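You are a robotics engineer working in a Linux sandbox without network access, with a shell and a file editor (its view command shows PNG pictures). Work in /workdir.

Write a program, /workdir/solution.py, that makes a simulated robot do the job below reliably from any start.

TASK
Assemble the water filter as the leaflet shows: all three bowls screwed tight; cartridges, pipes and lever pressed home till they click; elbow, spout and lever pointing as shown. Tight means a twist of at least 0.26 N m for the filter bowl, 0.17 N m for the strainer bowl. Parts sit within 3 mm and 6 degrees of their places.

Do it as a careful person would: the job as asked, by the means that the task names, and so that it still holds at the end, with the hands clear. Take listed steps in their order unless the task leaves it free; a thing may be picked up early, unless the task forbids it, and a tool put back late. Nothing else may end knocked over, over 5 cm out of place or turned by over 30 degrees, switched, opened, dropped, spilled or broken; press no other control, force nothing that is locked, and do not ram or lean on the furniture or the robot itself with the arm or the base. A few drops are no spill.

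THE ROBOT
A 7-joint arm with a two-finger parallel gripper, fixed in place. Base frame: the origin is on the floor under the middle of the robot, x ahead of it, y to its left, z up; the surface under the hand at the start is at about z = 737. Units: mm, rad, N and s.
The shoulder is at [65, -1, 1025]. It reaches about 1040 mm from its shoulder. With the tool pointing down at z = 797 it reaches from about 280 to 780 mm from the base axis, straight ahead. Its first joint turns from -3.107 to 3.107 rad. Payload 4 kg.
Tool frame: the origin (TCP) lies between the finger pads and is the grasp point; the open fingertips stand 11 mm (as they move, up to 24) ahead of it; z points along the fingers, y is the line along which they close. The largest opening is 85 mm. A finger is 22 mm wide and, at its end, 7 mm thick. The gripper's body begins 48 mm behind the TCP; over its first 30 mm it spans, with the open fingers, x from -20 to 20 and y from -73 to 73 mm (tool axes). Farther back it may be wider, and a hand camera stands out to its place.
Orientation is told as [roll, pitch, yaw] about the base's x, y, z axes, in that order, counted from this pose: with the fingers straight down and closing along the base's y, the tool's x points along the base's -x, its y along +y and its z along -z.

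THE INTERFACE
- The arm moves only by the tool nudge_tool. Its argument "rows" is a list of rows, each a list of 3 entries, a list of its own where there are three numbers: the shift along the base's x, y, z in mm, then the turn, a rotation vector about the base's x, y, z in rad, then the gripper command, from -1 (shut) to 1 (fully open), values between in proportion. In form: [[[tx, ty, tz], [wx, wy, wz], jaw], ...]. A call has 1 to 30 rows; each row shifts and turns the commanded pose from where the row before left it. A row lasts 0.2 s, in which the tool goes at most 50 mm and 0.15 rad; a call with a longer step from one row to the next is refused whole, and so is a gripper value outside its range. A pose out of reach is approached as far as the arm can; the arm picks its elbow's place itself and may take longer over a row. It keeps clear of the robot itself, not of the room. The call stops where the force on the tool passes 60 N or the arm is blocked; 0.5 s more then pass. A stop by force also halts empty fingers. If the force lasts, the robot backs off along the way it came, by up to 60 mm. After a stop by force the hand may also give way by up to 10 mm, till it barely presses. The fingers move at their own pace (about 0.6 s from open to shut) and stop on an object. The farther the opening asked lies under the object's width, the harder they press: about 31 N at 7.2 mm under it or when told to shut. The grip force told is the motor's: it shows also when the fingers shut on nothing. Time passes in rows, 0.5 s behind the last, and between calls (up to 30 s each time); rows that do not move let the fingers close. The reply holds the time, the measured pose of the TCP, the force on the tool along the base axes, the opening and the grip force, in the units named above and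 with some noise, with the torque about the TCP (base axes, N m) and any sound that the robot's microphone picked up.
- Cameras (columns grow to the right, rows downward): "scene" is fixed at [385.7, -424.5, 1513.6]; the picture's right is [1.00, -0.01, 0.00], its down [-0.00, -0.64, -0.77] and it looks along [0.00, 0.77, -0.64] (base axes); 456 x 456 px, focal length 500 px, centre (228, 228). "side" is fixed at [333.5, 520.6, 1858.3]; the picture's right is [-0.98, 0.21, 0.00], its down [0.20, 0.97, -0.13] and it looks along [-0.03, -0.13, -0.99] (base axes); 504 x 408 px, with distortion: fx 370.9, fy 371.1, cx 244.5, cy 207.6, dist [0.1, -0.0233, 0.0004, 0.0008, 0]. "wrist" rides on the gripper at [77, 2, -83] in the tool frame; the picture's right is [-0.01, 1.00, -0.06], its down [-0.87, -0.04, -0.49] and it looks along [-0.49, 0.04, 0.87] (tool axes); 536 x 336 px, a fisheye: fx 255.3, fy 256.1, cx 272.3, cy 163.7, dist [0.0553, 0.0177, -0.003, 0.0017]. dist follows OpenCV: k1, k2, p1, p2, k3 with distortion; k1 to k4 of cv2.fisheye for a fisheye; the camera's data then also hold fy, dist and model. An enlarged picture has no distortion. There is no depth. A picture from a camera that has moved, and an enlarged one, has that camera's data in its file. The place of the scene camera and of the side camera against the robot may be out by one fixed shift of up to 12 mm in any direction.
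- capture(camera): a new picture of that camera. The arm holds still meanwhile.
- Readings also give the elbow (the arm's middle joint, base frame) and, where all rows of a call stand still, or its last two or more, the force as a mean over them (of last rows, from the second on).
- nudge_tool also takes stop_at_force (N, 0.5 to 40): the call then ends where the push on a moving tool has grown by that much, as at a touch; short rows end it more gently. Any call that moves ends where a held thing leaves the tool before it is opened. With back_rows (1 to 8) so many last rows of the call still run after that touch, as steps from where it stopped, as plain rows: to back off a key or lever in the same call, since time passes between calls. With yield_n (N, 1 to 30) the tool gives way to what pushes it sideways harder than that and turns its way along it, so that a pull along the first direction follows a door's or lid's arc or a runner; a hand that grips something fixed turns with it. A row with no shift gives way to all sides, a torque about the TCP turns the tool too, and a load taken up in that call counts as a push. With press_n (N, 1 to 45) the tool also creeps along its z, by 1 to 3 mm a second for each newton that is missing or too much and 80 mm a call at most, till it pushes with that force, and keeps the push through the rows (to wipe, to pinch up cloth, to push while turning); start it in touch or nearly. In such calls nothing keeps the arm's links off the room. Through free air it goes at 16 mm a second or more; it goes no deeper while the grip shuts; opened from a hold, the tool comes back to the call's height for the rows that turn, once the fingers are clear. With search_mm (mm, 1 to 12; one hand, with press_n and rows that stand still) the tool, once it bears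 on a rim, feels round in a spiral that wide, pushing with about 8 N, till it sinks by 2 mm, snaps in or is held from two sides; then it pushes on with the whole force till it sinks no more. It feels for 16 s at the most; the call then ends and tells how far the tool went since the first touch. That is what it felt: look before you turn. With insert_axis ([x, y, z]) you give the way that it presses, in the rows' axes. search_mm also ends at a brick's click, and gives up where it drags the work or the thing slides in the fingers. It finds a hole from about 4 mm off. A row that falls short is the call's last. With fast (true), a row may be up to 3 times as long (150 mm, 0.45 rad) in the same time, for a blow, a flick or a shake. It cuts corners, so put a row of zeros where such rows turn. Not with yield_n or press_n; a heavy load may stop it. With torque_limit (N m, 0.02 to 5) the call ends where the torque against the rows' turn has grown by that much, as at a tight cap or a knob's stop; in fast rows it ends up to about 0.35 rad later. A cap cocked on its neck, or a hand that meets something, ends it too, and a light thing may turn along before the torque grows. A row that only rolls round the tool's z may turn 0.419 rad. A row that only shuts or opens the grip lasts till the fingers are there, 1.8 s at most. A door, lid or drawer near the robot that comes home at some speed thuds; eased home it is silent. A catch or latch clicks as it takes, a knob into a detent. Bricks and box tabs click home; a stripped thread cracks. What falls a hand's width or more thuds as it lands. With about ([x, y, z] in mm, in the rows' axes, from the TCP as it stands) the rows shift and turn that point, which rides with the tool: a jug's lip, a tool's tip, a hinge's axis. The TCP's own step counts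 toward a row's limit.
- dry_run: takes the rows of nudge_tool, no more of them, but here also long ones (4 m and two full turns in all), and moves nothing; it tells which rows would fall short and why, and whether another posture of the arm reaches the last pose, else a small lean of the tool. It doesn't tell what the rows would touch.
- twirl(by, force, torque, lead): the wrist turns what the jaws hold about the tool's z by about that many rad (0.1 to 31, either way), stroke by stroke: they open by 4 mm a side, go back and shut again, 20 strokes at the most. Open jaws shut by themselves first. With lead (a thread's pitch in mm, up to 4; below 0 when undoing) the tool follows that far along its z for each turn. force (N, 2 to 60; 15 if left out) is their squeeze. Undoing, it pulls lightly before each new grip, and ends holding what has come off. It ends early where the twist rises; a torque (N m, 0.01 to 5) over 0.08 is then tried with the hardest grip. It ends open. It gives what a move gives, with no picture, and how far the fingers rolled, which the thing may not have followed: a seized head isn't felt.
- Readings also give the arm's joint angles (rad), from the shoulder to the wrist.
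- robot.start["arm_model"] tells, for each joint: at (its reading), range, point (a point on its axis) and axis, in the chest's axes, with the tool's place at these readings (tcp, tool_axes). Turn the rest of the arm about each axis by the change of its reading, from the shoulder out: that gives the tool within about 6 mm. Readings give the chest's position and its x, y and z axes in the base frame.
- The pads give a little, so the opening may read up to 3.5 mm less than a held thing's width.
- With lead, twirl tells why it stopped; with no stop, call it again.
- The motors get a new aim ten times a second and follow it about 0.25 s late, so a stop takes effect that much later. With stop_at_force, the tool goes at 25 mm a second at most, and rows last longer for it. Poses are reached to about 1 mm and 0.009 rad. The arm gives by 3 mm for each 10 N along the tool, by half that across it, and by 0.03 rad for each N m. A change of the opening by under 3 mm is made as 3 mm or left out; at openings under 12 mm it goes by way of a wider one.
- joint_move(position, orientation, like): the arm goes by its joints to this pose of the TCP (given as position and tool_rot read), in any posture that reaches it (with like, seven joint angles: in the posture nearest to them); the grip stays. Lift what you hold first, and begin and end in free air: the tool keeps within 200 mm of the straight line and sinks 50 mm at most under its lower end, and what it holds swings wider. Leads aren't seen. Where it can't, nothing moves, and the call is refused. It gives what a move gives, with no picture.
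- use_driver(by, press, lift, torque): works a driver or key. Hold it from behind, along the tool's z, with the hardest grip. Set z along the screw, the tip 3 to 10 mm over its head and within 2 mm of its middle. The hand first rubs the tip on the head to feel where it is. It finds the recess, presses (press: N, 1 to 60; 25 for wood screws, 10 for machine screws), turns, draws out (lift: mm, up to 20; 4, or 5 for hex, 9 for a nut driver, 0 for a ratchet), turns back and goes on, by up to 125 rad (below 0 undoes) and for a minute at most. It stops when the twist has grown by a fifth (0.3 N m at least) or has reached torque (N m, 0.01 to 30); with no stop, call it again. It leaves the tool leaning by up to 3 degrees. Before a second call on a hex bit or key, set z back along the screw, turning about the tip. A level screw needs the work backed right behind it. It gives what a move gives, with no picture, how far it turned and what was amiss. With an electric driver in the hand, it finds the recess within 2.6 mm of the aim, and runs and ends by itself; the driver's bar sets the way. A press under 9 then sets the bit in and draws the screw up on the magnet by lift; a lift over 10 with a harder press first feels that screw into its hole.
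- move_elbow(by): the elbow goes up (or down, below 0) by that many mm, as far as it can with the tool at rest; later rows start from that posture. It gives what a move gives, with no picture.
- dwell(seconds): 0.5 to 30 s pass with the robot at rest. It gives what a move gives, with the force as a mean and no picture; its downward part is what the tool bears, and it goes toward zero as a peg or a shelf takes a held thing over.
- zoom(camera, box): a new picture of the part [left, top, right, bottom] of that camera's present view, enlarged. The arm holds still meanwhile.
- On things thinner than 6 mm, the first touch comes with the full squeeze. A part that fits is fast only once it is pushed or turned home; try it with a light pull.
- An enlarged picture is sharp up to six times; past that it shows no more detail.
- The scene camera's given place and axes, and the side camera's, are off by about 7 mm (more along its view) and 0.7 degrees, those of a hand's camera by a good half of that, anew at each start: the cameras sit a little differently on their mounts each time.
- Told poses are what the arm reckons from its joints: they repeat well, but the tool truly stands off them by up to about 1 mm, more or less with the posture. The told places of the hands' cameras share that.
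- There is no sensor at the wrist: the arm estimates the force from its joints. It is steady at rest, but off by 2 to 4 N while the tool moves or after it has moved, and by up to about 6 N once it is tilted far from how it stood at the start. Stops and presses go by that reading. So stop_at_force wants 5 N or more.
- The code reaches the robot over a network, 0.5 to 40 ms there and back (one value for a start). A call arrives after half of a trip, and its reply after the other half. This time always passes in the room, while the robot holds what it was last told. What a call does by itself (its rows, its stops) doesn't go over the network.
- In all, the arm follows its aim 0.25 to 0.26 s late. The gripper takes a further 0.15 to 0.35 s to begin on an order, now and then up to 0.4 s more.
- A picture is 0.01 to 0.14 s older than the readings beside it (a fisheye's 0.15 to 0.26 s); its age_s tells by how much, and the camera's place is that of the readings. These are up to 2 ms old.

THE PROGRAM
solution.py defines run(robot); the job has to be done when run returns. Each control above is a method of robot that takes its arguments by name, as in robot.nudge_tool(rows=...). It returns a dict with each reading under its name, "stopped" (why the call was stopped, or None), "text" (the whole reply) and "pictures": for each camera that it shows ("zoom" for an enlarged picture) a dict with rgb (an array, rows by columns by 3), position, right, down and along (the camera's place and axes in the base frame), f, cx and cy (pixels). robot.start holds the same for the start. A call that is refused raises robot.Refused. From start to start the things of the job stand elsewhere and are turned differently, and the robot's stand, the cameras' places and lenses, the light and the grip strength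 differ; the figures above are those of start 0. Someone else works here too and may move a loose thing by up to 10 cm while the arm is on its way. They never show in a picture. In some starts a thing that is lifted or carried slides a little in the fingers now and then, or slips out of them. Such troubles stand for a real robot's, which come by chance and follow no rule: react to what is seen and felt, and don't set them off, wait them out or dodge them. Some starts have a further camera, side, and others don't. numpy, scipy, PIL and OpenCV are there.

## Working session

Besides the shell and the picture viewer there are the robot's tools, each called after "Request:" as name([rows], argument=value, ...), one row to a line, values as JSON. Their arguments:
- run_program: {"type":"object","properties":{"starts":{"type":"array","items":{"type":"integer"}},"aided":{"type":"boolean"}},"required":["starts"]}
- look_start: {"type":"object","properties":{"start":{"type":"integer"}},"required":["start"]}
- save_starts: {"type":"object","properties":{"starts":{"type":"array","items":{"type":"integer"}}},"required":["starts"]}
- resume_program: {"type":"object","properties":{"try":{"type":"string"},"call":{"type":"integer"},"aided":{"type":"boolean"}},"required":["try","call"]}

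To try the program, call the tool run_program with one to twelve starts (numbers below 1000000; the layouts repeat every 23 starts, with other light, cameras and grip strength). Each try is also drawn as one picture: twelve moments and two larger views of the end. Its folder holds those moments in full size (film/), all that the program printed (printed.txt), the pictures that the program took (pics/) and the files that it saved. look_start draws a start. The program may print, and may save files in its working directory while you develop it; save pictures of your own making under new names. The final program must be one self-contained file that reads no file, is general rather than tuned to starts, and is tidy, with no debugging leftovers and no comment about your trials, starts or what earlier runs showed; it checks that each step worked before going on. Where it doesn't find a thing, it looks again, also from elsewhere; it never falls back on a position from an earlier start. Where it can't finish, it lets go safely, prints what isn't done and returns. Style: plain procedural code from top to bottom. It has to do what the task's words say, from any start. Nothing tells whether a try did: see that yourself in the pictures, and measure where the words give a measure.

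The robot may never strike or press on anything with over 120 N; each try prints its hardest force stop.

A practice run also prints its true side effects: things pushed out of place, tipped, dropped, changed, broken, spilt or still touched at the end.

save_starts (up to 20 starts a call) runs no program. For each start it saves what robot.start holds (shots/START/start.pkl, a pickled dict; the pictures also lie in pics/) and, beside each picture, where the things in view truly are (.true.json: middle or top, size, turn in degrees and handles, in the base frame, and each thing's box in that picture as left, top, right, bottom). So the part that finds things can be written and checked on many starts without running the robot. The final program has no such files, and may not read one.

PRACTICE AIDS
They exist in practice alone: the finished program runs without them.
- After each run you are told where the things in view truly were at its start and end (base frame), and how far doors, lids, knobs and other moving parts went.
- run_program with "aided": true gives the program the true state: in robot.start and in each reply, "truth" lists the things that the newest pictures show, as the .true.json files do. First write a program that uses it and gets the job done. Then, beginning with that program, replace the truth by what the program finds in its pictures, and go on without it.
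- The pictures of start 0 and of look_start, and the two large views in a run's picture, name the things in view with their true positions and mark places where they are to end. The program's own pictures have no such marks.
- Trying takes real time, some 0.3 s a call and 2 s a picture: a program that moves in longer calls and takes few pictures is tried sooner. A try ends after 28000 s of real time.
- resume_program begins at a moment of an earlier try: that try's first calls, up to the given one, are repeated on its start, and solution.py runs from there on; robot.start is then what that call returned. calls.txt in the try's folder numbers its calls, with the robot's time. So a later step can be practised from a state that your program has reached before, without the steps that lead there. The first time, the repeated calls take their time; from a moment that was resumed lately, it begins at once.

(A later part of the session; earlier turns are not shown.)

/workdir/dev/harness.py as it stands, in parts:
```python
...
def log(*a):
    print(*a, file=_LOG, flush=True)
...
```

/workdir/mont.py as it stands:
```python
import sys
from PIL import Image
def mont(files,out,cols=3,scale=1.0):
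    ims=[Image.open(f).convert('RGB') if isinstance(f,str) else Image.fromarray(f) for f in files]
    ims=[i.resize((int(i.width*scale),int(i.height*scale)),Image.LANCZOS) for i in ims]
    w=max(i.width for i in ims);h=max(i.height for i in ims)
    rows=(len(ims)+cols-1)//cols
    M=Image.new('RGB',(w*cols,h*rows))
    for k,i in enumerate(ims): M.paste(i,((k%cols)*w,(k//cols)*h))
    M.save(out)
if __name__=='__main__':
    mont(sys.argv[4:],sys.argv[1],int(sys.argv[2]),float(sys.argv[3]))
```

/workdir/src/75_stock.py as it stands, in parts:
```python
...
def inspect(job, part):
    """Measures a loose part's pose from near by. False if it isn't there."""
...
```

```bash
cd /workdir && python dev/story.py 019 2>&1 | cut -c1-260 | head -90
```

```text
== 019_start10
0 ok @54  P0.3 DROP[-260 -36 85]e135 T(-404,-50,14/0) T(-259,-37,-0/5) lost P0.8 lost P0.4 lost E33.8/0
1 ok @145  T(-11,20,32/0) P0.1 DROP[-41 -21 127]e149 T(-40,-21,32/4) T(-11,20,32/0) lost P1.4 o1 put E34.6/1
2 ok @222  T(70,21,32/0) P1.7 put pressF E42.6/0 pressT push E33.0/0
3 ok @280  T(-12,21,32/0) P0.9 DROP[-224 19 163]e189 T(-247,37,-7/90) lost P1.0 put pressT E32.8/0
4 ok @350  T(70,21,32/0) i P1.7 DROP[-170 -29 139]e142 T(-308,208,-1/90) T(-189,69,-4/111) lost P2.6 put E44.5/0 screwT E38.2/0
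5 ok @463  T(-11,21,36/0) p2.4 lay P0.3 DROP[-299 25 171]e205 T(-327,-1,-6/90) T(-11,21,36/0) lost P0.4 put E44.7/0 screwT E38.4/0
6 ok @594  T(69,22,36/0) P0.1 DROP[21 -67 119]e104 T(19,-84,-4/99) lost p3.5 lay P1.0 put E33.2/0
7 ok @689  T(-87,21,32/0) P1.5 DROP[-69 24 205]e196 T(-295,67,-8/91) lost P1.4 put E38.1/0 screwT E33.2/0
8 FAIL @812  T(-87,22,32/0) P1.4 DROP[110 4 240]e170 T(142,-71,-5/93) lost NOPLAN NOPLAN room i NOPLAN room NOPLAN room NOPLAN room NOPLAN room NOPLAN room NOPLAN room NOPLAN room NOPLAN room NOPLAN room NOPLAN room NOPLAN room
9 ok @971  p4.2 DROP[301 51 185]e209 T(262,5,-8/85) lost lay P2.1 g! P2.0 put E35.2/0 pressT pp E33.7/0
10 FAIL @1096  T(-142,-35,32/0) P0.4 DROP[208 -13 131]e149 T(226,57,-8/90) lost NOPLAN NOPLAN p4.9 lay room NOPLAN room NOPLAN room NOPLAN room NOPLAN room NOPLAN room NOPLAN room NOPLAN room NOPLAN room NOPLAN room NOPLAN room NOPLAN room
11 ok @1266  P0.0 DROP[330 64 237]e220 T(357,132,-3/90) lost P5.4 put E35.0/0 pressT pp E33.6/0
== 019_start11
0 FAIL @54  P0.3 DROP[-50 21 116]e192 T(-49,22,45/5) T(-230,-52,12/0) lost NOPLAN P0.3 DROP[-212 -40 77]e128 T(-49,22,45/5) T(-211,-36,-0/15) lost NOPLAN NOPLAN p2.0 DROP[-282 -29 127]e140 T(-362,25,-0/90) lost lay room NOPLAN room NOPLAN room NOPLAN room NOPL
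1 FAIL @247  NOPLAN room NOPLAN room NOPLAN room NOPLAN room NOPLAN room NOPLAN room NOPLAN room NOPLAN room NOPLAN room NOPLAN room NOPLAN room NOPLAN room NOPLAN room NOPLAN room
2 ok @373  P0.7 reach! g! P0.6 DROP[-336 30 102]e201 T(-373,105,-4/90) lost P0.8 put! lay P0.6 put pressT E32.7/0
3 ok @551  T(-12,21,33/0) P0.8 put pressT E32.7/0
4 FAIL @596  T(69,21,33/1) P1.6 DROP[-177 -3 209]e167 T(185,189,-717/90) T(-466,131,-8/90) lost iii LOC! p5.0 lay P0.3 DROP[-300 -50 229]e118 T(185,189,-717/90) T(-376,-132,-720/90) lost LOC! LOC! LOC!
5 FAIL @836  
6 FAIL @836  P0.0 DROP[61 41 188]e213 T(45,79,7/150) lost iii p5.1 g! NOPLAN NOPLAN NOPLAN room NOPLAN NOPLAN NOPLAN room iiiii p3.0 reach! g! iiii p3.0 reach! g! iiiii p3.0 reach! g! iiiiiiiiiii LOC!
7 FAIL @1255  P1.5 DROP[142 15 177]e186 T(611,-49,-7/91) lost iiiiiiiii LOC! iiiiiiiiii LOC!
8 FAIL @1478  P0.1 DROP[133 -25 154]e144 T(280,-0,-3/91) lost NOPLAN NOPLAN p2.1 DROP[161 -27 174]e142 T(231,21,-7/85) lost lay room NOPLAN room NOPLAN room NOPLAN room NOPLAN room NOPLAN room NOPLAN room NOPLAN room NOPLAN room NOPLAN room NOPLAN room NOPLAN 
9 FAIL @1646  p7.1 reach! g! p7.2 reach! g! p7.3 g! NOPLAN NOPLAN room NOPLAN NOPLAN room NOPLAN NOPLAN room NOPLAN NOPLAN room NOPLAN NOPLAN room NOPLAN NOPLAN room NOPLAN NOPLAN room NOPLAN NOPLAN room NOPLAN NOPLAN room NOPLAN NOPLAN room NOPLAN NOPLAN room
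10 FAIL @1894  P2.8 DROP[245 109 152]e284 T(226,46,-2/90) lost NOPLAN NOPLAN p4.1 lay room NOPLAN NOPLAN room NOPLAN NOPLAN room NOPLAN NOPLAN room NOPLAN NOPLAN room NOPLAN NOPLAN room NOPLAN NOPLAN room NOPLAN NOPLAN room NOPLAN NOPLAN room NOPLAN NOPLAN roo
11 ok @2166  P0.5 DROP[212 34 229]e206 T(274,51,19/97) lost P6.5 put! lay ii P5.2 put E35.1/0 pressT pp E33.6/0
== 019_start25
0 ok @53  P0.3 DROP[-98 24 86]e195 T(-96,24,32/14) T(-270,-52,12/0) lost P0.3 o1 put E34.2/0
1 ok @125  T(-12,22,32/0) P0.1 DROP[14 26 114]e197 T(-12,22,32/0) T(7,36,32/23) lost P0.3 o1 put E34.3/0
2 ok @196  T(69,21,32/0) P0.8 put pressT E32.5/0
3 ok @237  T(-11,21,32/1) P1.1 DROP[-68 -35 155]e134 T(-73,-44,32/0) lost P0.0 reach! g! i p2.6 lay P0.6 put pressT E32.6/0
4 ok @356  T(70,21,32/1) P1.8 DROP[-183 41 202]e213 T(-360,46,-0/90) T(-207,69,-7/75) lost P1.0 put E43.5/0 screwT E37.3/0
5 ok @459  T(-12,22,37/0) P0.4 DROP[-163 24 174]e194 T(-231,27,-9/90) T(-12,22,37/0) lost P0.3 put E43.6/0 screwT E37.5/0
6 ok @563  T(69,22,37/0) P0.1 DROP[57 -97 97]e69 T(43,-116,-3/90) lost P1.3 put E32.8/0
7 ok @628  T(-87,22,32/0) P0.6 DROP[51 37 232]e209 T(421,-119,-8/91) lost p2.6 lay P0.5 put E38.5/0 screwT E32.3/0
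8 FAIL @791  T(-87,22,33/0) P1.8 DROP[77 -10 246]e160 T(67,-72,-4/148) lost NOPLAN NOPLAN room NOPLAN room NOPLAN room NOPLAN room NOPLAN room NOPLAN room NOPLAN room NOPLAN room NOPLAN room NOPLAN room NOPLAN room NOPLAN room
9 ok @937  p6.5 DROP[262 -3 75]e167 T(328,-10,-6/85) lost lay p4.7 lay P1.7 put E34.3/0 pressT pp E32.8/0
10 FAIL @1055  T(-141,-36,33/0) P0.1 DROP[291 -79 82]e89 T(352,-30,-0/180) lost NOPLAN NOPLAN room NOPLAN room NOPLAN room NOPLAN room NOPLAN room NOPLAN room NOPLAN room NOPLAN room NOPLAN room NOPLAN room NOPLAN room NOPLAN room
11 ok @1198  P2.0 DROP[338 52 227]e224 T(380,21,21/90) lost i P4.3 put E34.4/0 pressT pp E33.3/0
== 019_start26
0 ok @53  P0.1 DROP[-140 16 110]e182 T(-149,13,32/0) T(-266,-74,15/0) lost P0.7 o- put E34.1/0
1 ok @124  T(-12,21,33/0) P0.1 DROP[-188 -27 90]e139 T(-12,21,33/0) T(-182,-28,0/7) lost P0.3 lost P0.3 lost P0.3 o1 put E34.2/0
2 ok @242  T(70,22,33/0) P0.8 DROP[-211 -39 106]e127 T(-236,16,-2/90) lost P0.9 put pressT E32.9/0
3 ok @311  T(-11,21,33/1) P1.0 DROP[-134 29 163]e194 T(-192,-10,-4/67) lost P0.5 put pressT E32.6/0
4 ok @381  T(69,22,33/0) P0.5 DROP[-44 55 251]e220 T(-279,141,0/90) T(-51,92,16/30) lost p4.6 reach! g! NOPLAN iiiiiii LOC! p3.1 DROP[-164 36 225]e201 T(-199,40,-11/80) T(-51,92,16/30) lost lay P1.2 put! lay P0.3 put E43.7/0 screwT E37.6/0
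5 FAIL @714  T(-12,21,37/0)
6 FAIL @714  P0.1 DROP[-45 37 258]e201 T(-131,78,-4/90) lost NOPLAN NOPLAN room NOPLAN room NOPLAN room NOPLAN room NOPLAN room NOPLAN room NOPLAN room NOPLAN room NOPLAN room NOPLAN room NOPLAN room NOPLAN room
7 ok @857  P1.2 put E38.4/0 screwT E33.6/0
8 FAIL @953  T(-87,22,33/0) P0.2 DROP[233 39 143]e204 T(201,-27,0/90) lost NOPLAN NOPLAN p2.1 lay room NOPLAN p2.1 lay room NOPLAN p2.1 lay room NOPLAN p2.1 lay room NOPLAN p2.1 lay room NOPLAN p2.1 DROP[293 -100 61]e67 T(220,-62,-8/85) lost lay room NOPLAN ro
9 ok @1249  P2.2 put E35.1/0 pressT pp E33.5/0
10 FAIL @1314  T(-142,-36,33/0) P0.6 DROP[205 -36 126]e131 T(280,-356,-749/180) lost iiii LOC! NOPLAN NOPLAN room NOPLAN NOPLAN room NOPLAN NOPLAN room NOPLAN NOPLAN room NOPLAN NOPLAN room NOPLAN NOPLAN room NOPLAN NOPLAN room NOPLAN NOPLAN room NOPLAN NOPLAN
11 FAIL @1633  ii P3.9 DROP[370 58 205]e223 T(481,215,0/90) lost iiiii #1747FORCE62 iiiii LOC! ii P1.2 reach! g! iiii P0.8 reach! g! P1.3 reach! g! iiiiiiiiiii LOC!
== 019_start6
0 ok @54  P0.1 DROP[-136 5 105]e165 T(-188,0,0/180) T(-242,-87,13/0) lost P1.4 o1 put E33.7/0
1 FAIL @126  T(-11,21,32/180) P0.1 DROP[-74 4 101]e163 T(-11,21,32/180) T(-75,3,32/15) lost NOPLAN NOPLAN room NOPLAN room NOPLAN room NOPLAN room NOPLAN room NOPLAN room NOPLAN room NOPLAN room NOPLAN room NOPLAN room NOPLAN room NOPLAN room
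2 ok @274  p2.3 DROP[187 -42 94]e116 T(220,18,-1/90) lost lay P0.6 put pressT E33.2/0
3 ok @342  T(-12,22,32/0) p2.2 DROP[178 -35 168]e124 T(221,30,-6/90) lost lay P0.8 put pressT E33.0/0
4 ok @412  T(69,21,32/0) P0.4 DROP[-328 198 134]e362 T(-331,194,-4/90) T(-285,81,-0/90) lost P0.6 put E43.3/0 screwT E38.0/0
5 ok @514  T(-12,22,37/0) P0.4 #531left DROP[-272 57 140]e219 T(-12,22,37/0) T(-249,37,-0/90) lost P0.6 put E43.7/0 screwT E37.9/0
6 ok @618  T(69,22,37/0) P0.1 DROP[-23 -72 126]e86 T(-33,-103,-3/90) lost P2.4 put! lay P0.1 put E33.9/0
7 FAIL @783  T(-87,22,32/0) P2.1 DROP[276 26 184]e185 T(292,-856,-730/91) lost iiiii NOPLAN NOPLAN room iiiiiii p5.3 reach! g! P2.9 reach! g! P3.0 reach! g! P3.5 reach! g! P4.0 reach! g! P3.9 reach! g! iiiiiii p6.1 reach! g! P5.7 reach! g! iiiii P1.9 reach! g!
8 ok @1377  P2.0 DROP[122 25 238]e185 T(223,-69,0/90) lost p3.2 lay P0.2 put pressT E33.3/0
9 FAIL @1474  T(28,-42,33/0) p5.8 g! p5.8 #1509left g! p5.8 g! p4.9 lay P2.1 DROP[71 31 201]e191 T(47,74,-5/86) lost NOPLAN NOPLAN NOPLAN NOPLAN room NOPLAN NOPLAN iiiiiii NOPLAN room NOPLAN p6.6 reach! g! NOPLAN room NOPLAN iii p2.3 reach! g! NOPLAN room NOPL
10 ok @2070  NOPLAN NOPLAN p2.2 reach! g! room P1.2 put E40.8/0 pressT pp E39.1/0
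11 ok @2165  T(125,-45,39/0) P0.2 DROP[309 69 240]e229 T(344,86,21/90) lost P5.0 g! P5.2 g! P5.2 g! P5.1 g! P5.2 g! P5.4 put E34.1/0 pressT pp E33.6/0
== 019_start9
0 FAIL @54  P0.3 DROP[-237 43 92]e134 T(-245,21,-0/153) T(-258,-5,13/0) lost NOPLAN NOPLAN NOPLAN NOPLAN p1.6 lay room NOPLAN NOPLAN room NOPLAN p3.8 lost room P0.7 lost P0.7 lost P0.7 lost P0.8 lost P0.8 lost P0.7 lost P0.7 lost P0.7 lost
1 FAIL @377  P0.7 lost P0.7 lost P0.7 lost ii NOPLAN NOPLAN NOPLAN room NOPLAN p4.5 lost room NOPLAN NOPLAN NOPLAN room NOPLAN NOPLAN room NOPLAN NOPLAN room NOPLAN NOPLAN room NOPLAN NOPLAN room NOPLAN NOPLAN room NOPLAN NOPLAN room
2 ok @685  P1.3 DROP[-141 116 128]e224 T(-72,106,-6/90) lost P1.6 put pressF E39.2/1 pressT push E32.9/0
3 ok @772  T(-13,22,32/0) P2.2 DROP[-260 150 125]e234 T(-171,107,-5/90) lost P1.6 put pressT E32.5/0
4 ok @841  T(69,21,32/1) P0.4 DROP[-84 74 171]e195 T(-365,204,-6/90) T(-14,89,-6/90) lost NOPLAN P0.3 DROP[-58 27 204]e154 T(-1,101,32/108) T(-13,89,-7/90) lost p2.0 lay P0.4 put E43.8/0 screwT E37.9/0
5 FAIL @1008  T(-12,22,37/0) NOPLAN room NOPLAN room NOPLAN room NOPLAN room NOPLAN room NOPLAN room NOPLAN room NOPLAN room NOPLAN room NOPLAN room NOPLAN room NOPLAN room NOPLAN room NOPLAN room
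6 ok @1162  P0.1 put E33.1/0
7 ok @1200  T(-87,23,32/0) P0.6 DROP[194 -26 176]e150 T(239,43,-8/91) lost p3.6 lay P0.7 put E38.3/0 screwT E32.5/0
8 FAIL @1351  T(-87,21,33/0) P0.2 DROP[127 -27 144]e136 T(134,91,-5/130) lost NOPLAN p7.6 lay P2.7 #1435left lost E! E! P2.8 reach! g! P1.1 g! P1.6 g! P2.0 g! P2.5 reach! g! P1.7 g! P1.6 g! P1.9 reach! g! P0.9 g! P1.8 g!
9 ok @1617  p5.1 DROP[314 130 199]e325 T(356,179,-7/85) lost lay p4.9 lay P1.5 reach! g! P1.5 put E34.5/0 pressT pp E32.8/0
10 ok @1751  T(-142,-34,33/0) P0.0 DROP[248 -67 85]e120 T(190,-70,-7/90) lost P6.9 put E40.4/0 pressF pp E39.9/0 pressF pp E40.1/0 pressF pp E40.4/0 pressT push E39.2/0
11 FAIL @1908  T(125,-46,38/0) P0.1 DROP[195 26 224]e202 T(245,-10,-2/90) lost P2.1 g! P2.1 reach! g! P2.1 g! iiiiiii P4.1 g! P4.1 g! P4.1 g! P4.1 g! P4.1 g! P4.2 g! P4.2 g! P4.2 g! P4.2 g! P4.2 g!
```

```bash
cd /workdir && cat lg.sh; W=170 ./lg.sh 019_start9 'checkpoint 11' | head -70
```

```text
#!/usr/bin/env python3
# usage: lg.sh run [from-pattern [to-pattern]] : compact log
import sys,re,os
t=open(f'/workdir/runs/{sys.argv[1]}/log.txt').read()
if len(sys.argv)>2: t=t[re.search(sys.argv[2],t).start():]
if len(sys.argv)>3 and re.search(sys.argv[3],t): t=t[:re.search(sys.argv[3],t).end()]
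for l in t.split('\n'):
    if re.search(r'#\d+ (zoom|dwell|joint)',l) and not re.search(r"\[['\"]",l) or 'REFUSED' in l and 'joint_move' in l: continue
    if not os.environ.get('ALL') and re.search(r'nudge n=\d+  t=',l) and not re.search(r"\[['\"]",l) and not re.search(r'n=3 .* g=([1-9])',l): continue
    l=re.sub(r" q[37]=[-0-9.]+| t=\d+| \([0-9.]+s\)|nudge |'",'',l.strip()).replace(', ',',').replace('stop_at_force','saf')
    print(re.sub(' +',' ',l)[:int(os.environ.get('W',260))])
checkpoint 11 1908 real 4317
fit <genexpr> v[1914,1917] q=0.77 d=[ 1. -0.5 0.3] rot=[0.0,0.01,0.01]
> plan_moves curved spout [(0.1,tilt 15 w 12,True)] @1917
fit reach_for v[1922] q=0.78 d=[-0. -0.1 -0. ] rot=[0.0,-0.0,-0.01]
#1923 n=6 {saf: 9} p=[755.5,30.2,876.3] F=[-1.3,0.8,0.6] M=[0.0,0.0,-0.07] w=34.0 g=0.0 
#1924 n=3 p=[755.7,30.5,876.5] F=[-1.27,0.67,0.65] M=[0.1,-0.04,-0.08] w=11.6 g=32.3 
DROP curved spout at [195. 26. 224.] from edge 202
#1931 capture taken
TRUE curved spout [245.2 -10.6 19.5] foot -2.7 tilt 90 yaw 48
> travel False @1931
> see_in_hand False @1932
> give_up_for_lost None @1933
> hover None @1933
> put_on_seat False @1933
fit <genexpr> v[1942,1945] q=0.34 d=[-0. -0.3 -0. ] rot=[0.0,-0.0,-0.02]
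fit <genexpr> v[1942,1945] q=0.54 d=[-0.1 -0.5 1. ] rot=[0.01,-0.01,-0.01]
fit <genexpr> v[1942,1945] q=0.55 d=[-0.1 -0.1 -0.4] rot=[0.01,-0.02,-0.02]
fit <genexpr> v[1942,1945] q=0.52 d=[-0. -0.2 0.8] rot=[0.04,-0.01,-0.04]
fit <genexpr> v[1942,1945] q=0.51 d=[ 0.3 -0.3 -1.1] rot=[-0.0,-0.0,0.01]
fit <genexpr> v[1942,1945] q=0.54 d=[-0.7 -0.6 0.1] rot=[0.01,0.0,0.01]
fit <genexpr> v[1942,1945] q=0.58 d=[-0.4 -1.3 0.4] rot=[0.0,-0.01,0.01]
fit <genexpr> v[1942,1945] q=0.58 d=[-0.2 -0.3 0.3] rot=[-0.0,-0.0,0.0]
> plan_moves curved spout [(2.1,tilt 90 w 12,True)] @1945
fit reach_for v[1950] q=0.46 d=[-0.2 0.4 0. ] rot=[-0.0,-0.0,-0.01]
#1951 n=6 {saf: 9} p=[593.7,70.8,818.0] F=[-1.8,0.4,-1.2] M=[0.0,-0.01,-0.16] w=28.1 g=0.1 
> grasp curved spout False @1954
fit recheck link pipe v[1958] q=0.14 d=[-0.3 -0.2 -0. ] rot=[-0.0,-0.0,0.01]
fit recheck curved spout v[1958] q=0.38 d=[-0.2 -0.2 0. ] rot=[-0.0,-0.0,0.01]
fit <genexpr> v[1961,1964] q=0.46 d=[ 9.7 8.6 -0.1] rot=[0.02,0.0,-0.01]
fit <genexpr> v[1961,1964] q=0.45 d=[-0.5 0.4 0.7] rot=[-0.02,-0.01,-0.01]
fit <genexpr> v[1961,1964] q=0.39 d=[ 1.4 -0.1 -2. ] rot=[-0.01,0.01,0.0]
fit <genexpr> v[1961,1964] q=0.41 d=[ 0. -1.4 -0.8] rot=[0.02,-0.03,0.0]
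fit <genexpr> v[1961,1964] q=0.35 d=[0.6 0.1 2.5] rot=[0.01,0.02,-0.02]
fit <genexpr> v[1961,1964] q=0.41 d=[ 0.7 0.7 -0.1] rot=[-0.01,-0.02,-0.01]
fit <genexpr> v[1961,1964] q=0.42 d=[-0.2 -0.1 -0.3] rot=[-0.01,0.0,0.03]
fit <genexpr> v[1961,1964] q=0.44 d=[-0. 0.6 0.1] rot=[-0.0,-0.0,-0.0]
> plan_moves curved spout [(2.1,tilt 90 w 12,True)] @1964
fit reach_for v[1969] q=0.31 d=[0.1 0. 0. ] rot=[0.0,0.0,-0.0]
> reach_for curved spout None @1969
> grasp curved spout False @1969
fit recheck link pipe v[1972] q=0.15 d=[ 1.7 -0.7 -0. ] rot=[0.0,-0.0,0.04]
fit recheck curved spout v[1972] q=0.37 d=[ 0.6 -0.1 -0. ] rot=[-0.0,-0.0,-0.0]
fit <genexpr> v[1975,1978] q=0.38 d=[ 0.1 0.4 -0.2] rot=[-0.01,-0.0,-0.01]
fit <genexpr> v[1975,1978] q=0.53 d=[-0.2 -0.6 2.1] rot=[-0.02,-0.0,0.01]
fit <genexpr> v[1975,1978] q=0.51 d=[-0.2 0.2 -0.8] rot=[0.0,0.01,-0.01]
fit <genexpr> v[1975,1978] q=0.58 d=[-1. -1. 0.4] rot=[0.01,-0.01,0.02]
fit <genexpr> v[1975,1978] q=0.55 d=[-0.8 0.5 -1. ] rot=[0.01,-0.0,0.0]
fit <genexpr> v[1975,1978] q=0.54 d=[-0.1 0.2 -0.6] rot=[0.01,-0.02,0.01]
fit <genexpr> v[1975,1978] q=0.48 d=[-0.3 -0.7 0.3] rot=[0.0,-0.0,0.01]
fit <genexpr> v[1975,1978] q=0.59 d=[-0.3 -0.6 0.2] rot=[0.01,-0.01,-0.0]
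> plan_moves curved spout [(2.1,tilt 75 w 12,True)] @1978
fit reach_for v[1983] q=0.47 d=[-0.3 -0.1 -0. ] rot=[0.0,0.0,-0.0]
#1984 n=6 {saf: 9} p=[573.4,55.2,852.5] F=[-1.4,-0.5,-1.3] M=[0.05,0.02,-0.09] w=34.3 g=0.0 
> grasp curved spout False @1987
fit recheck link pipe v[1990] q=0.17 d=[-0.9 0.9 0. ] rot=[0.0,0.0,-0.04]
fit recheck curved spout v[1990] q=0.30 d=[1.2 0.5 0. ] rot=[-0.0,-0.0,-0.02]
fit <genexpr> v[1993,1996] q=0.34 d=[-6.6 -6.8 -0.1] rot=[0.02,-0.01,-0.04]
fit <genexpr> v[1993,1996] q=0.45 d=[ 1.3 -1.2 -0.4] rot=[0.02,-0.0,-0.0]
fit <genexpr> v[1993,1996] q=0.45 d=[0.8 0.8 0.4] rot=[-0.0,-0.01,-0.01]
fit <genexpr> v[1993,1996] q=0.45 d=[ 0.7 0.4 -0.2] rot=[0.02,-0.03,-0.04]
fit <genexpr> v[1993,1996] q=0.46 d=[ 0.6 -1.5 -1.3] rot=[0.01,0.01,0.03]
fit <genexpr> v[1993,1996] q=0.41 d=[-0.3 0.5 -0.2] rot=[0.01,-0.02,-0.01]
fit <genexpr> v[1993,1996] q=0.45 d=[ 0.6 0.5 -0.2] rot=[-0.01,-0.0,-0.02]
fit <genexpr> v[1993,1996] q=0.46 d=[ 0.2 -0.4 -0.1] rot=[0.01,0.0,0.01]
> inspect curved spout False @1996
fit <genexpr> v[2002,2005] q=0.34 d=[-9.3 9.5 -0. ] rot=[-0.01,0.0,-0.19]
fit <genexpr> v[2002,2005] q=0.40 d=[ 1.3 2.7 -1.3] rot=[-0.03,-0.0,-0.01]
fit <genexpr> v[2002,2005] q=0.38 d=[ 2.1 -0.1 -0.7] rot=[0.06,0.0,-0.01]
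fit <genexpr> v[2002,2005] q=0.47 d=[ 0.7 0. -1.6] rot=[-0.02,-0.02,-0.0]
fit <genexpr> v[2002,2005] q=0.44 d=[ 0.1 0.1 -0.9] rot=[0.0,0.02,0.0]Traceback (most recent call last):
  File "/workdir/./lg.sh", line 11, in <module>
    print(re.sub(' +',' ',l)[:int(os.environ.get('W',260))])
    ~~~~~^^^^^^^^^^^^^^^^^^^^^^^^^^^^^^^^^^^^^^^^^^^^^^^^^^^
BrokenPipeError: [Errno 32] Broken pipe
```

```bash
cd /workdir && cat dev/lib.py dev/show.py dev/t_false.py | cut -c1-220
```

```text
import glob,os,pickle,sys,time,json
exec(''.join(open(f).read() for f in sorted(glob.glob('/workdir/src/*.py'))))
from PIL import Image
sys.path.insert(0,'/workdir')
from mont import mont
np.set_printoptions(precision=2,suppress=True,linewidth=170)
def loadv(f):
    d=pickle.load(open(f,'rb')); d['rgb']=cv2.imdecode(d['rgb'],1); d['file']=f; d.setdefault('arm',[]); d['play']=1.2 if d.get('camera')=='scene' else .25; return Record(**d)
def V(run,*ns): return [loadv(f'/workdir/runs/{run}/v{n:04d}.pkl') for n in ns]
def J(run,name):
    job=Record(**pickle.load(open(f'/workdir/runs/{run}/c_{name}.pkl','rb'))[1]); job.kinds=kit_shapes(job.scale)
    for p in job.parts.values(): p.kind=job.kinds[p.name.rstrip(' 12')]; set_pose(job,p,p.pose)
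    return job
def views(run,tag=None):
    vs=[loadv(f) for f in sorted(glob.glob(f'/workdir/runs/{run}/v*.pkl'))]
    return [v for v in vs if tag is None or v.tag==tag or (isinstance(tag,tuple) and v.tag in tag)]
def label(im,t):
    im=im.copy(); cv2.putText(im,str(t),(4,16),0,.55,(255,255,0),1); return im
def cached(run):
    job=pickle.load(open('/workdir/tmp/cache.pkl','rb'))[run]; vs=views(run)
    for v in vs: v.pose=v.told@job.correction
    return job,vs
RUNS=sorted((os.path.basename(d) for d in glob.glob('/workdir/runs/008*')),key=lambda s:int(s.split('start')[1])%23)
def ortho(v,P,lo,hi,res,step,gamma=.7):
    g=np.stack(np.meshgrid(np.arange(lo[0],hi[0],res),np.arange(hi[1],lo[1],-res),[0.]),-1)[:,:,0]
    im=sample(v.rgb,project(v,carry(P,g))); im=((im/255.)**gamma*255).astype('u1')
    for x in np.arange(np.ceil(lo[0]/step)*step,hi[0],step):
        for y in np.arange(np.ceil(lo[1]/step)*step,hi[1],step): cv2.circle(im,(int(round((x-lo[0])/res)),int(round((hi[1]-y)/res))),1,(255,255,0),-1)
        cv2.putText(im,'%d'%x,(int((x-lo[0])/res)-8,10),0,.33,(255,255,255))
    for y in np.arange(np.ceil(lo[1]/step)*step,hi[1],step): cv2.putText(im,'%d'%y,(0,int((hi[1]-y)/res)+3),0,.33,(255,255,255))
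    return im
def room_others(job):
    L,w=job.leaflet; s=job.scale
    foot=pose(L[:3,3],frame(Z,L[:3,0]))
    return [box(L,[-.505*w,0,-3],[.505*w,.73*w,0]),box(foot,[-.505*w,0,0],[.505*w,.459*w,8]),box(job.manifold,np.array([-160,-66,0])*s,np.array([160,66,33])*s)]
def draw(v,kind,where,im=None,col=(0,255,0)):
    im=v.rgb.copy() if im is None else im
    for p in project(v,carry(where,outline(kind,where,v.pose[:3,3])[0])): cv2.circle(im,(int(p[0]*8),int(p[1]*8)),6,col,-1,cv2.LINE_AA,3)
    return im
def crop(v,im,point,half,size=300):
    c=project(v,point); h=half/pixel_size(v,point); k=size/2/h
    return cv2.warpAffine(im,np.array([[k,0,size/2-k*c[0]],[0,k,size/2-k*c[1]]]),(size,size))
def fits(run):
    f=open(f'/workdir/runs/{run}/fits.pkl','rb'); out=[]
    while True:
        try: out.append(pickle.load(f))
        except EOFError: return out
# show.py run:call ... : overlay of the first inspect fit after that call
import sys,re,cv2,numpy as np
ims=[]
for a in sys.argv[1:]:
    run,n=a.split(':'); run=run.replace('_','_start'); t=open(f'/workdir/runs/{run}/log.txt').read()
    if n[0]=='=': k,q=int(n[1:]),''
    else:
        if n[0]=='d': t=t[t.index('checkpoint %s '%n[1:]):]; t=t[t.index('DROP'):]
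        else: t=t[t.index('#%s '%n):]
        m=[m for m in re.finditer(r'fit <genexpr> v\[(\d+).* q=(\S+)',t) if float(m[2])>.45][0]; k,q=int(m[1]),m[2]
    im=cv2.resize(cv2.imread(f'/workdir/runs/{run}/f{k:04d}.jpg'),(300,300),interpolation=cv2.INTER_AREA); im=((im/255.)**.7*255).astype('u1')
    cv2.putText(im,f'{a} {k} {q}',(3,14),0,.45,(0,255,255)); ims.append(im)
c=min(5,len(ims)); ims+=[ims[0]*0]*(-len(ims)%c)
cv2.imwrite('/workdir/tmp/a.png',np.vstack([np.hstack(ims[i:i+c]) for i in range(0,len(ims),c)]))
exec(open('/workdir/dev/lib.py').read())
import re
# cases: every inspect after a DROP up to the next grasp, labelled by truth
cases=[]
for d in sorted(glob.glob('/workdir/runs/019*')):
    run=os.path.basename(d); t=open(d+'/log.txt').read(); F={}
    for who,ns,g,w,q in fits(run):
        if who=='<genexpr>': F.setdefault(tuple(ns),[]).append((q,g,w))
    for k in range(12):
        s=t[t.index('checkpoint %d '%k):t.index('STEP %d '%k)]
        if 'DROP' not in s: continue
        s=s[s.index('DROP'):]; name=re.match(r'DROP (.*) at',s)[1]
        if STEPS[k].kind not in name: continue
        m=re.search(r'> plan_moves|> locate',s); s=s[:m.start()] if m else s
        T=[np.array([float(x) for x in m.split()]) for m in re.findall(r'TRUE .*?\[(.*?)\]',s)]
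        seen=[]
        for m in re.findall(r'fit <genexpr> v\[(.*?)\]',s):
            ns=tuple(int(x) for x in m.split(','))
            if ns not in seen: seen.append(ns)
        zs=[int(x) for x in re.findall(r'#(\d+) zoom',s)]
        cases.append(dict(run=run,k=k,name=name,T=T,zooms=zs,fits=[(ns,F[ns][0][1],max(F[ns],key=lambda f:f[0])) for ns in seen]))
pickle.dump(cases,open('/workdir/tmp/cases.pkl','wb'))
def all_round(views,kind,where,others):
    out=[]
    for view in views:
        points,pixels,normals,clear=seen_edges(view,kind,where,0.8,others)
        if not len(points): out.append(0); continue
        miss=((project(view,carry(where,points))-pixels)*normals).sum(1)
        ways=ways_of(normals); weight=1/(np.bincount(ways)[ways]+6)
        out.append((weight*clear*np.exp(-.5*(miss/.6)**2)).sum()/(weight.sum()+.2))
    return np.array(out)
good,bad={}, {}
for c in cases:
    job=J(c['run'],str(c['k'])); part=job.parts[c['name']]
    for ns,g,(q,_,w) in c['fits']:
        if q<.45: continue
        vs=V(c['run'],*ns); b=carry(w,part.kind.balls[:,:3]); mid=carry(inverse(job.manifold),(b.min(0)+b.max(0))/2)/job.scale
        e=min(np.linalg.norm(mid-t) for t in c['T']) if c['T'] else 999
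        a=all_round(vs,part.kind,w,screens_for(job,part.name))
        (good if e<12 else bad).setdefault(c['name'].rstrip(' 12'),[]).append('%.2f:%s'%(q,'/'.join('%d'%(100*x) for x in a))+('' if e<6 or e>40 else '(e%d)'%e))
for n in sorted(set(good)|set(bad)): print(n,'GOOD',' '.join(good.get(n,[])),'\n    BAD',' '.join(bad.get(n,[])))
```

```bash
cd /workdir && python dev/show.py 019_9:=1942 019_9:=1945 019_9:=1950 019_9:=1975 019_9:=1978 019_6:d11 019_11:d11 019_25:d11 019_10:d11 019_26:d11
```

```text
(no output)
```

View /workdir/tmp/a.png

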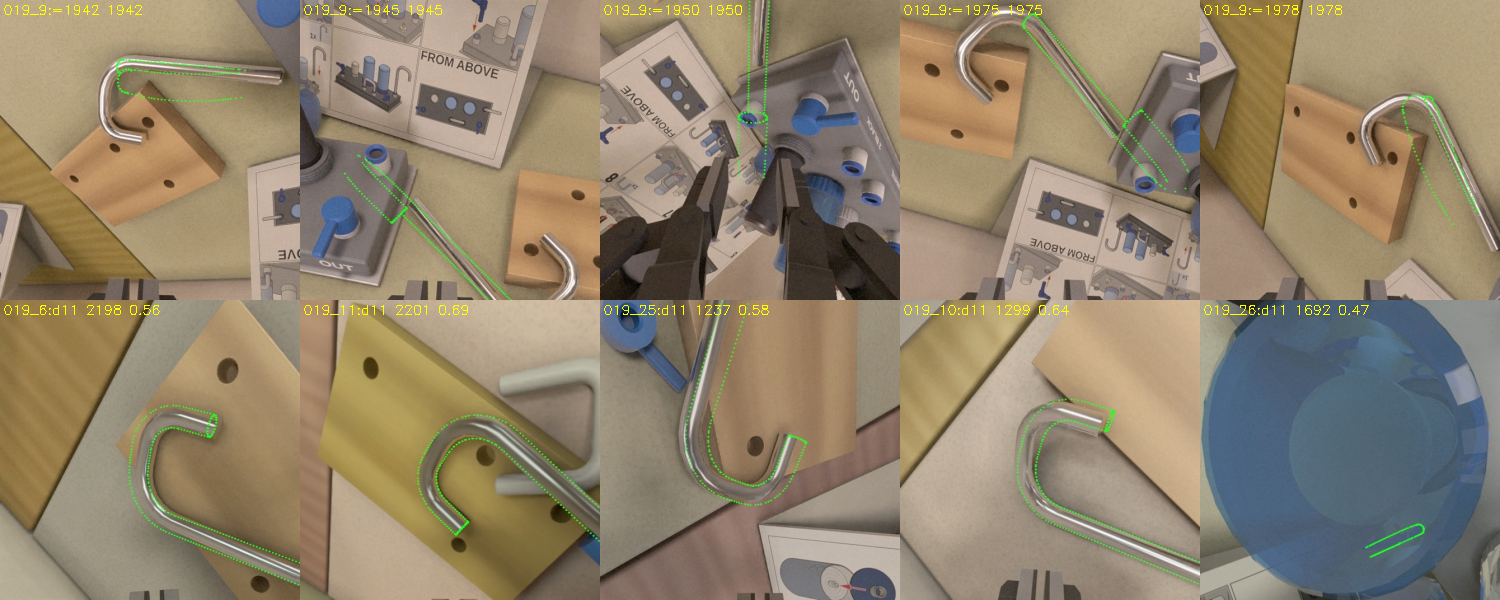

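```bash
cd /workdir && W=170 ./lg.sh 019_start6 'checkpoint 9' 'DROP inlet' 2>/dev/null | grep -v recheck | head -44; echo ......; W=170 ./lg.sh 019_start9 '#1420' '#1490' 2>/dev/null | grep -v recheck | head -50
```

```text
checkpoint 9 1474 real 4158
fit <genexpr> v[1481,1484] q=0.78 d=[-1. -0.1 -0.3] rot=[0.01,-0.01,-0.01]
> plan_moves inlet elbow [(5.8,tilt 90 w 12,False)] @1484
fit reach_for v[1489] q=0.78 d=[ 0.1 -0.1 0. ] rot=[-0.0,-0.0,0.0]
#1490 n=6 {saf: 9} p=[797.0,122.8,768.0] F=[0.7,0.0,0.9] M=[0.06,-0.04,-0.07] w=19.9 g=0.1 
> grasp inlet elbow False @1493
fit <genexpr> v[1499,1502] q=0.80 d=[ 1. -0. -0.2] rot=[-0.0,-0.01,-0.01]
> plan_moves inlet elbow [(5.8,tilt 90 w 12,False)] @1502
fit reach_for v[1507] q=0.76 d=[-0.1 -0. 0. ] rot=[-0.0,-0.0,0.0]
#1508 n=6 {saf: 9} p=[797.9,122.3,767.0] F=[-1.2,0.4,3.0] M=[0.04,-0.14,-0.04] w=20.4 g=0.1 
#1509 n=3 p=[799.1,124.1,772.4] F=[-0.16,0.32,4.94] M=[0.14,0.0,-0.28] w=2.3 g=0.2 [stopped in row 2: the held thing left the tool; the commanded pose is now the measured
> grasp inlet elbow False @1511
fit <genexpr> v[1517,1520] q=0.80 d=[-1.4 1. -0. ] rot=[-0.01,-0.01,-0.02]
> plan_moves inlet elbow [(5.8,tilt 77 w 11,False)] @1520
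fit reach_for v[1524] q=0.75 d=[-0.2 0.3 -0. ] rot=[0.0,-0.0,0.0]
#1525 n=6 {saf: 9} p=[760.9,107.8,766.0] F=[-0.2,-0.5,2.3] M=[0.1,-0.14,-0.09] w=29.6 g=0.0 
> grasp inlet elbow False @1528
fit <genexpr> v[1534,1537] q=0.80 d=[-0.1 0.3 -0. ] rot=[-0.0,-0.01,-0.0]
> plan_moves inlet elbow [(4.9,tilt 77 w 11,False)] @1537
fit reach_for v[1542] q=0.74 d=[-0.4 0. -0. ] rot=[-0.0,0.0,0.01]
#1543 n=5 {saf: 9} p=[765.8,107.4,764.5] F=[0.8,0.0,2.0] M=[0.03,-0.07,0.05] w=33.2 g=0.0 
#1544 n=3 p=[765.9,107.2,764.6] F=[0.17,0.36,3.34] M=[-0.01,-0.19,-0.07] w=12.8 g=67.6 
fit see_in_hand v[1548,1549] q=0.75 d=[-0.1 0. -0.7] rot=[0.02,0.01,-0.0]
fit see_in_hand v[1548,1549] q=0.78 d=[-0.2 -0.6 -0.6] rot=[-0.05,0.09,0.0]
#1550 n=2 {saf: 8} p=[590.2,117.0,769.7] F=[-0.8,0.3,2.1] M=[0.04,-0.17,-0.06] w=12.8 g=68.1 
#1551 n=5 {saf: 7} p=[590.6,115.7,764.5] F=[-0.8,-1.3,3.0] M=[0.34,-0.05,-0.18] w=12.8 g=67.6 
> lay_down None @1553
fit <genexpr> v[1559,1562] q=0.78 d=[0.1 1.2 0.4] rot=[-0.01,0.01,-0.0]
fit <genexpr> v[1559,1562] q=0.81 d=[ 1.4 -0.2 -1.1] rot=[-0.0,-0.1,0.04]
fit <genexpr> v[1559,1562] q=0.81 d=[ 1.4 -0.2 -1.1] rot=[-0.01,-0.05,-0.03]
fit <genexpr> v[1559,1562] q=0.80 d=[ 1.4 -0.2 -1.2] rot=[0.1,-0.15,0.01]
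fit <genexpr> v[1559,1562] q=0.80 d=[ 1.4 0.6 -0.4] rot=[0.04,-0.2,0.02]
fit <genexpr> v[1559,1562] q=0.81 d=[-1.2 -0.1 2.6] rot=[0.03,0.0,0.01]
fit <genexpr> v[1559,1562] q=0.81 d=[-1.2 -0.1 2.6] rot=[0.01,-0.0,-0.02]
fit <genexpr> v[1559,1562] q=0.81 d=[ 0. 0. -0.1] rot=[0.0,-0.0,-0.0]
> plan_moves inlet elbow [(2.1,tilt 60 w 47,True)] @1562
fit reach_for v[1566] q=0.70 d=[ 0.1 -0.3 -0. ] rot=[-0.0,-0.0,-0.0]
#1567 n=5 {saf: 9} p=[575.6,110.5,763.6] F=[1.2,-0.8,3.2] M=[0.3,0.35,-0.04] w=69.3 g=0.0 
#1568 n=3 p=[575.3,110.4,763.9] F=[1.07,-0.82,3.39] M=[0.3,0.34,-0.04] w=47.2 g=60.0 
DROP inlet
......
fit <genexpr> v[1425,1428] q=0.85 d=[ 1. -1.1 -0.2] rot=[0.01,-0.0,0.0]
> plan_moves link pipe [(2.7,tilt 90 w 68,True)] @1428
fit reach_for v[1432] q=0.86 d=[-0.1 0.2 0. ] rot=[-0.0,-0.0,-0.0]
#1433 n=5 {saf: 9} p=[303.9,507.5,762.0] F=[-1.5,1.7,1.3] M=[-0.4,-0.09,0.14] w=85.1 g=0.0 
#1434 n=3 p=[303.8,507.5,762.3] F=[-1.54,1.77,1.32] M=[-0.41,-0.11,0.14] w=67.3 g=28.7 
#1435 n=6 p=[303.9,507.4,822.4] F=[-1.5,0.0,-1.9] M=[-0.09,-0.01,0.09] w=58.4 g=0.1 [stopped in row 6: the held thing left the tool; the commanded pose is now the measure
> see_in_hand False @1439
> give_up_for_lost None @1440
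> hover None @1440
> put_on_seat False @1440
fit track_manifold v[1448] q=0.75 d=[ 0.3 -0.3 -0. ] rot=[-0.0,-0.0,0.0]
fit examine v[1443,1446,1447] q=0.39 d=[-0. 0.1 1.9] rot=[-0.01,0.0,0.24]
> examine link pipe False off [ 0. -0.] foot 37.0 tilt 0.0 yaw 0.0 @1448
fit track_manifold v[1456] q=0.76 d=[-0.4 -0.1 -0. ] rot=[-0.0,-0.0,-0.0]
fit examine v[1451,1454,1455] q=0.39 d=[0.1 0.4 2.1] rot=[-0.0,0.0,-0.28]
> examine link pipe False off [ 0. -0.] foot 37.0 tilt 0.0 yaw -0.0 @1456
fit <genexpr> v[1465,1468] q=0.45 d=[-0.3 8.9 -0.1] rot=[-0.01,-0.01,-0.02]
fit <genexpr> v[1465,1468] q=0.75 d=[-0.6 -0.2 0.5] rot=[0.04,-0.02,-0.02]
fit <genexpr> v[1465,1468] q=0.74 d=[-0.5 -0.7 0.8] rot=[0.04,-0.02,-0.04]
fit <genexpr> v[1465,1468] q=0.65 d=[0.8 0.1 0.2] rot=[-0.03,-0.03,-0.02]
fit <genexpr> v[1465,1468] q=0.74 d=[-0.9 -0.2 1.1] rot=[-0.05,0.04,0.02]
fit <genexpr> v[1465,1468] q=0.74 d=[-1.2 -0.5 0.9] rot=[0.02,0.01,-0.01]
fit <genexpr> v[1465,1468] q=0.72 d=[-0.6 -0.4 0.3] rot=[-0.04,0.02,0.05]
fit <genexpr> v[1465,1468] q=0.74 d=[ 0.1 -0.1 0.1] rot=[-0.0,-0.0,-0.0]
> plan_moves link pipe [(2.8,tilt 30 w 68,True)] @1468
fit reach_for v[1472] q=0.21 d=[0.2 0. 0. ] rot=[0.0,-0.0,-0.0]
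> reach_for link pipe None @1472
> grasp link pipe False @1472
fit <genexpr> v[1478,1481] q=0.39 d=[9.7 9.4 0.1] rot=[0.02,-0.0,-0.23]
fit <genexpr> v[1478,1481] q=0.65 d=[ 0.1 -0.5 -0.3] rot=[-0.02,-0.0,0.02]
fit <genexpr> v[1478,1481] q=0.57 d=[ 0.6 -0.4 0.4] rot=[-0.0,0.0,0.02]
fit <genexpr> v[1478,1481] q=0.61 d=[-0.3 -0.6 -0.3] rot=[0.01,-0.01,-0.02]
fit <genexpr> v[1478,1481] q=0.64 d=[ 0.4 0.6 -0.1] rot=[0.02,0.01,-0.05]
fit <genexpr> v[1478,1481] q=0.63 d=[ 0.5 -0.1 -1.3] rot=[-0.02,0.01,0.01]
fit <genexpr> v[1478,1481] q=0.51 d=[-0.5 -0.5 0.1] rot=[0.03,0.02,-0.01]
fit <genexpr> v[1478,1481] q=0.62 d=[-0.7 0.6 -0.2] rot=[-0.0,-0.0,-0.0]
> plan_moves link pipe [(1.1,tilt 15 w 12,True)] @1481
fit reach_for v[1485] q=0.76 d=[0. 0. 0.] rot=[-0.0,0.0,0.0]
#1486 n=5 {saf: 9} p=[462.2,77.9,827.4] F=[-1.6,-0.5,-0.4] M=[0.03,-0.12,0.02] w=34.3 g=0.0 
> grasp link pipe False @1489
#1490
```

```bash
cd /workdir && python dev/show.py 019_9:=1425 019_9:=1465 019_9:=1468 019_9:=1478 019_9:=1485 019_6:=1481 019_6:=1484 019_6:=1489 019_6:=1524 019_6:=1542 && ALL=1 W=170 ./lg.sh 019_start9 '#1486' '#1489' 2>/dev/null;  ALL=1 W=170 ./lg.sh 019_start6 '#1490' '#1493' 2>/dev/null;  ALL=1 W=170 ./lg.sh 019_start6 '#1525' '#1528' 2>/dev/null
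```

```text
#1486 n=5 {saf: 9} p=[462.2,77.9,827.4] F=[-1.6,-0.5,-0.4] M=[0.03,-0.12,0.02] w=34.3 g=0.0 
#1487 n=3 p=[462.3,77.8,827.4] F=[-1.61,-0.46,-0.34] M=[0.01,-0.12,0.03] w=2.6 g=0.1 
#1488 n=3 p=[462.3,77.8,827.4] F=[-1.62,-0.45,-0.35] M=[0.0,-0.14,0.03] w=20.1 g=0.2 
#1489
#1490 n=6 {saf: 9} p=[797.0,122.8,768.0] F=[0.7,0.0,0.9] M=[0.06,-0.04,-0.07] w=19.9 g=0.1 
#1491 n=3 p=[798.4,123.6,773.0] F=[-0.12,0.09,5.3] M=[0.02,-0.05,-0.06] w=2.1 g=0.1 
#1492 n=3 p=[798.2,123.7,773.2] F=[-0.33,-0.76,1.99] M=[0.15,-0.06,-0.06] w=20.4 g=0.1 
#1493
#1525 n=6 {saf: 9} p=[760.9,107.8,766.0] F=[-0.2,-0.5,2.3] M=[0.1,-0.14,-0.09] w=29.6 g=0.0 
#1526 n=3 p=[762.2,106.9,771.0] F=[-0.24,-0.76,6.74] M=[0.05,0.05,-0.21] w=1.3 g=0.0 
#1527 n=3 p=[762.2,106.9,770.5] F=[1.08,-1.08,4.33] M=[0.18,0.22,-0.02] w=30.0 g=0.1 
#1528
```

View /workdir/tmp/a.png

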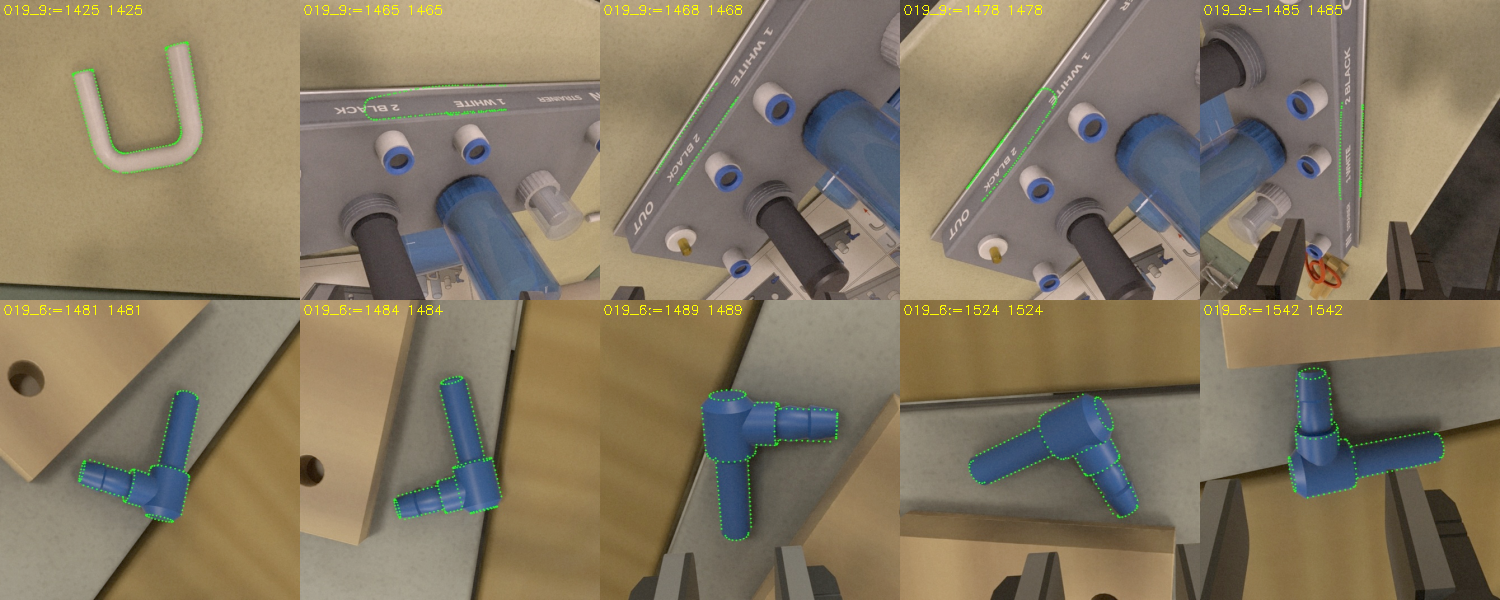

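```bash
cd /workdir && cat > tmp/q.py <<'E'
import re,glob,collections
D=collections.defaultdict(list)
for d in sorted(glob.glob('runs/01[89]*')):
    q=[]
    for l in open(d+'/log.txt'):
        l=l.strip()
        m=re.match(r'fit (<genexpr>|inspect).* q=(\S+)',l)
        if m: q.append(float(m[2]))
        if re.match('> inspect.*False',l): q=[]
        m=re.match(r'> plan_moves (.*?) \[',l)
        if m:
            if q and len(q)<=2: D[m[1].rstrip(' 12')].append(max(q))
            q=[]
for n,v in D.items():
    v=sorted(v); print(n,len(v),v[:5],v[len(v)//2])
E
python tmp/q.py
```

```text
seal ring 103 [0.74, 0.76, 0.8, 0.8, 0.8] 0.87
white cartridge 16 [0.7, 0.72, 0.73, 0.74, 0.76] 0.82
black cartridge 22 [0.8, 0.81, 0.85, 0.86, 0.87] 0.88
filter bowl 55 [0.8, 0.8, 0.8, 0.8, 0.81] 0.87
strainer gauze 14 [0.73, 0.74, 0.75, 0.75, 0.76] 0.82
strainer bowl 19 [0.67, 0.68, 0.68, 0.68, 0.69] 0.74
link pipe 41 [0.8, 0.8, 0.8, 0.8, 0.8] 0.83
inlet elbow 27 [0.69, 0.7, 0.72, 0.72, 0.73] 0.75
tap lever 35 [0.79, 0.81, 0.81, 0.81, 0.81] 0.85
curved spout 11 [0.76, 0.77, 0.78, 0.79, 0.79] 0.81
```

```bash
cd /workdir && cat ed.py && grep -n "leaflet" src/50_room.py | head -20 && python - <<'E'
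import numpy as np
def spaced(start, end, step=2.0):
    count = int(np.linalg.norm(np.subtract(end, start)) / step) + 1
    return np.linspace(start, end, 2 * count + 1)[1::2]
def bend(middle, radius, first, last, count):
    return [np.add(middle, [-radius * np.cos(a), 0, radius * np.sin(a)]) for a in np.linspace(first, last, count)]
Z=np.array([0,0,1.])
s=np.array([*spaced(Z*25,Z*115,10),*bend((32,0,119),32,0,np.pi,9)]); print(s.mean(0),len(s), np.mean(bend((32,0,119),32,0,np.pi,9),0))
E
```

```text
def edit(f,*pairs):
    s=open(f).read()
    for a,b in pairs:
        if isinstance(a,tuple):
            i=s.index(a[0]); j=s.index(a[1],i+1) if a[1] else len(s); s=s[:i]+b+s[j:]
        else:
            assert a in s,a; s=s.replace(a,b)
    open(f,'w').write(s)
129:def find_leaflet(job, view):
130:    """The frame of the leaning leaflet (x along its foot, y up its face) and its width, found by its ruled grid."""
180:def set_leaflet(job, face, width, spare):
181:    job.solids["leaflet"] = [box(face, [-0.505 * width - spare, -20, -0.7 * width],
202:    """Measures the manifold, the worktop and the leaflet. Gives pictures of the worktop, or None."""
208:    set_leaflet(job, job.worktop @ pose(80 * Y, turn(X * (np.pi / 2 - LEAFLET_LEAN))), 440, 20)
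221:    set_leaflet(job, *find_leaflet(job, view), 2)
226:    job.solids["next leaflets"] = [box(job.worktop @ lean, (right + 28, 0, -300), (right + 600, 330, 0)),
[ 15.15789474   0.         101.67762441] 19 [ 32.           0.         136.87498486]
```

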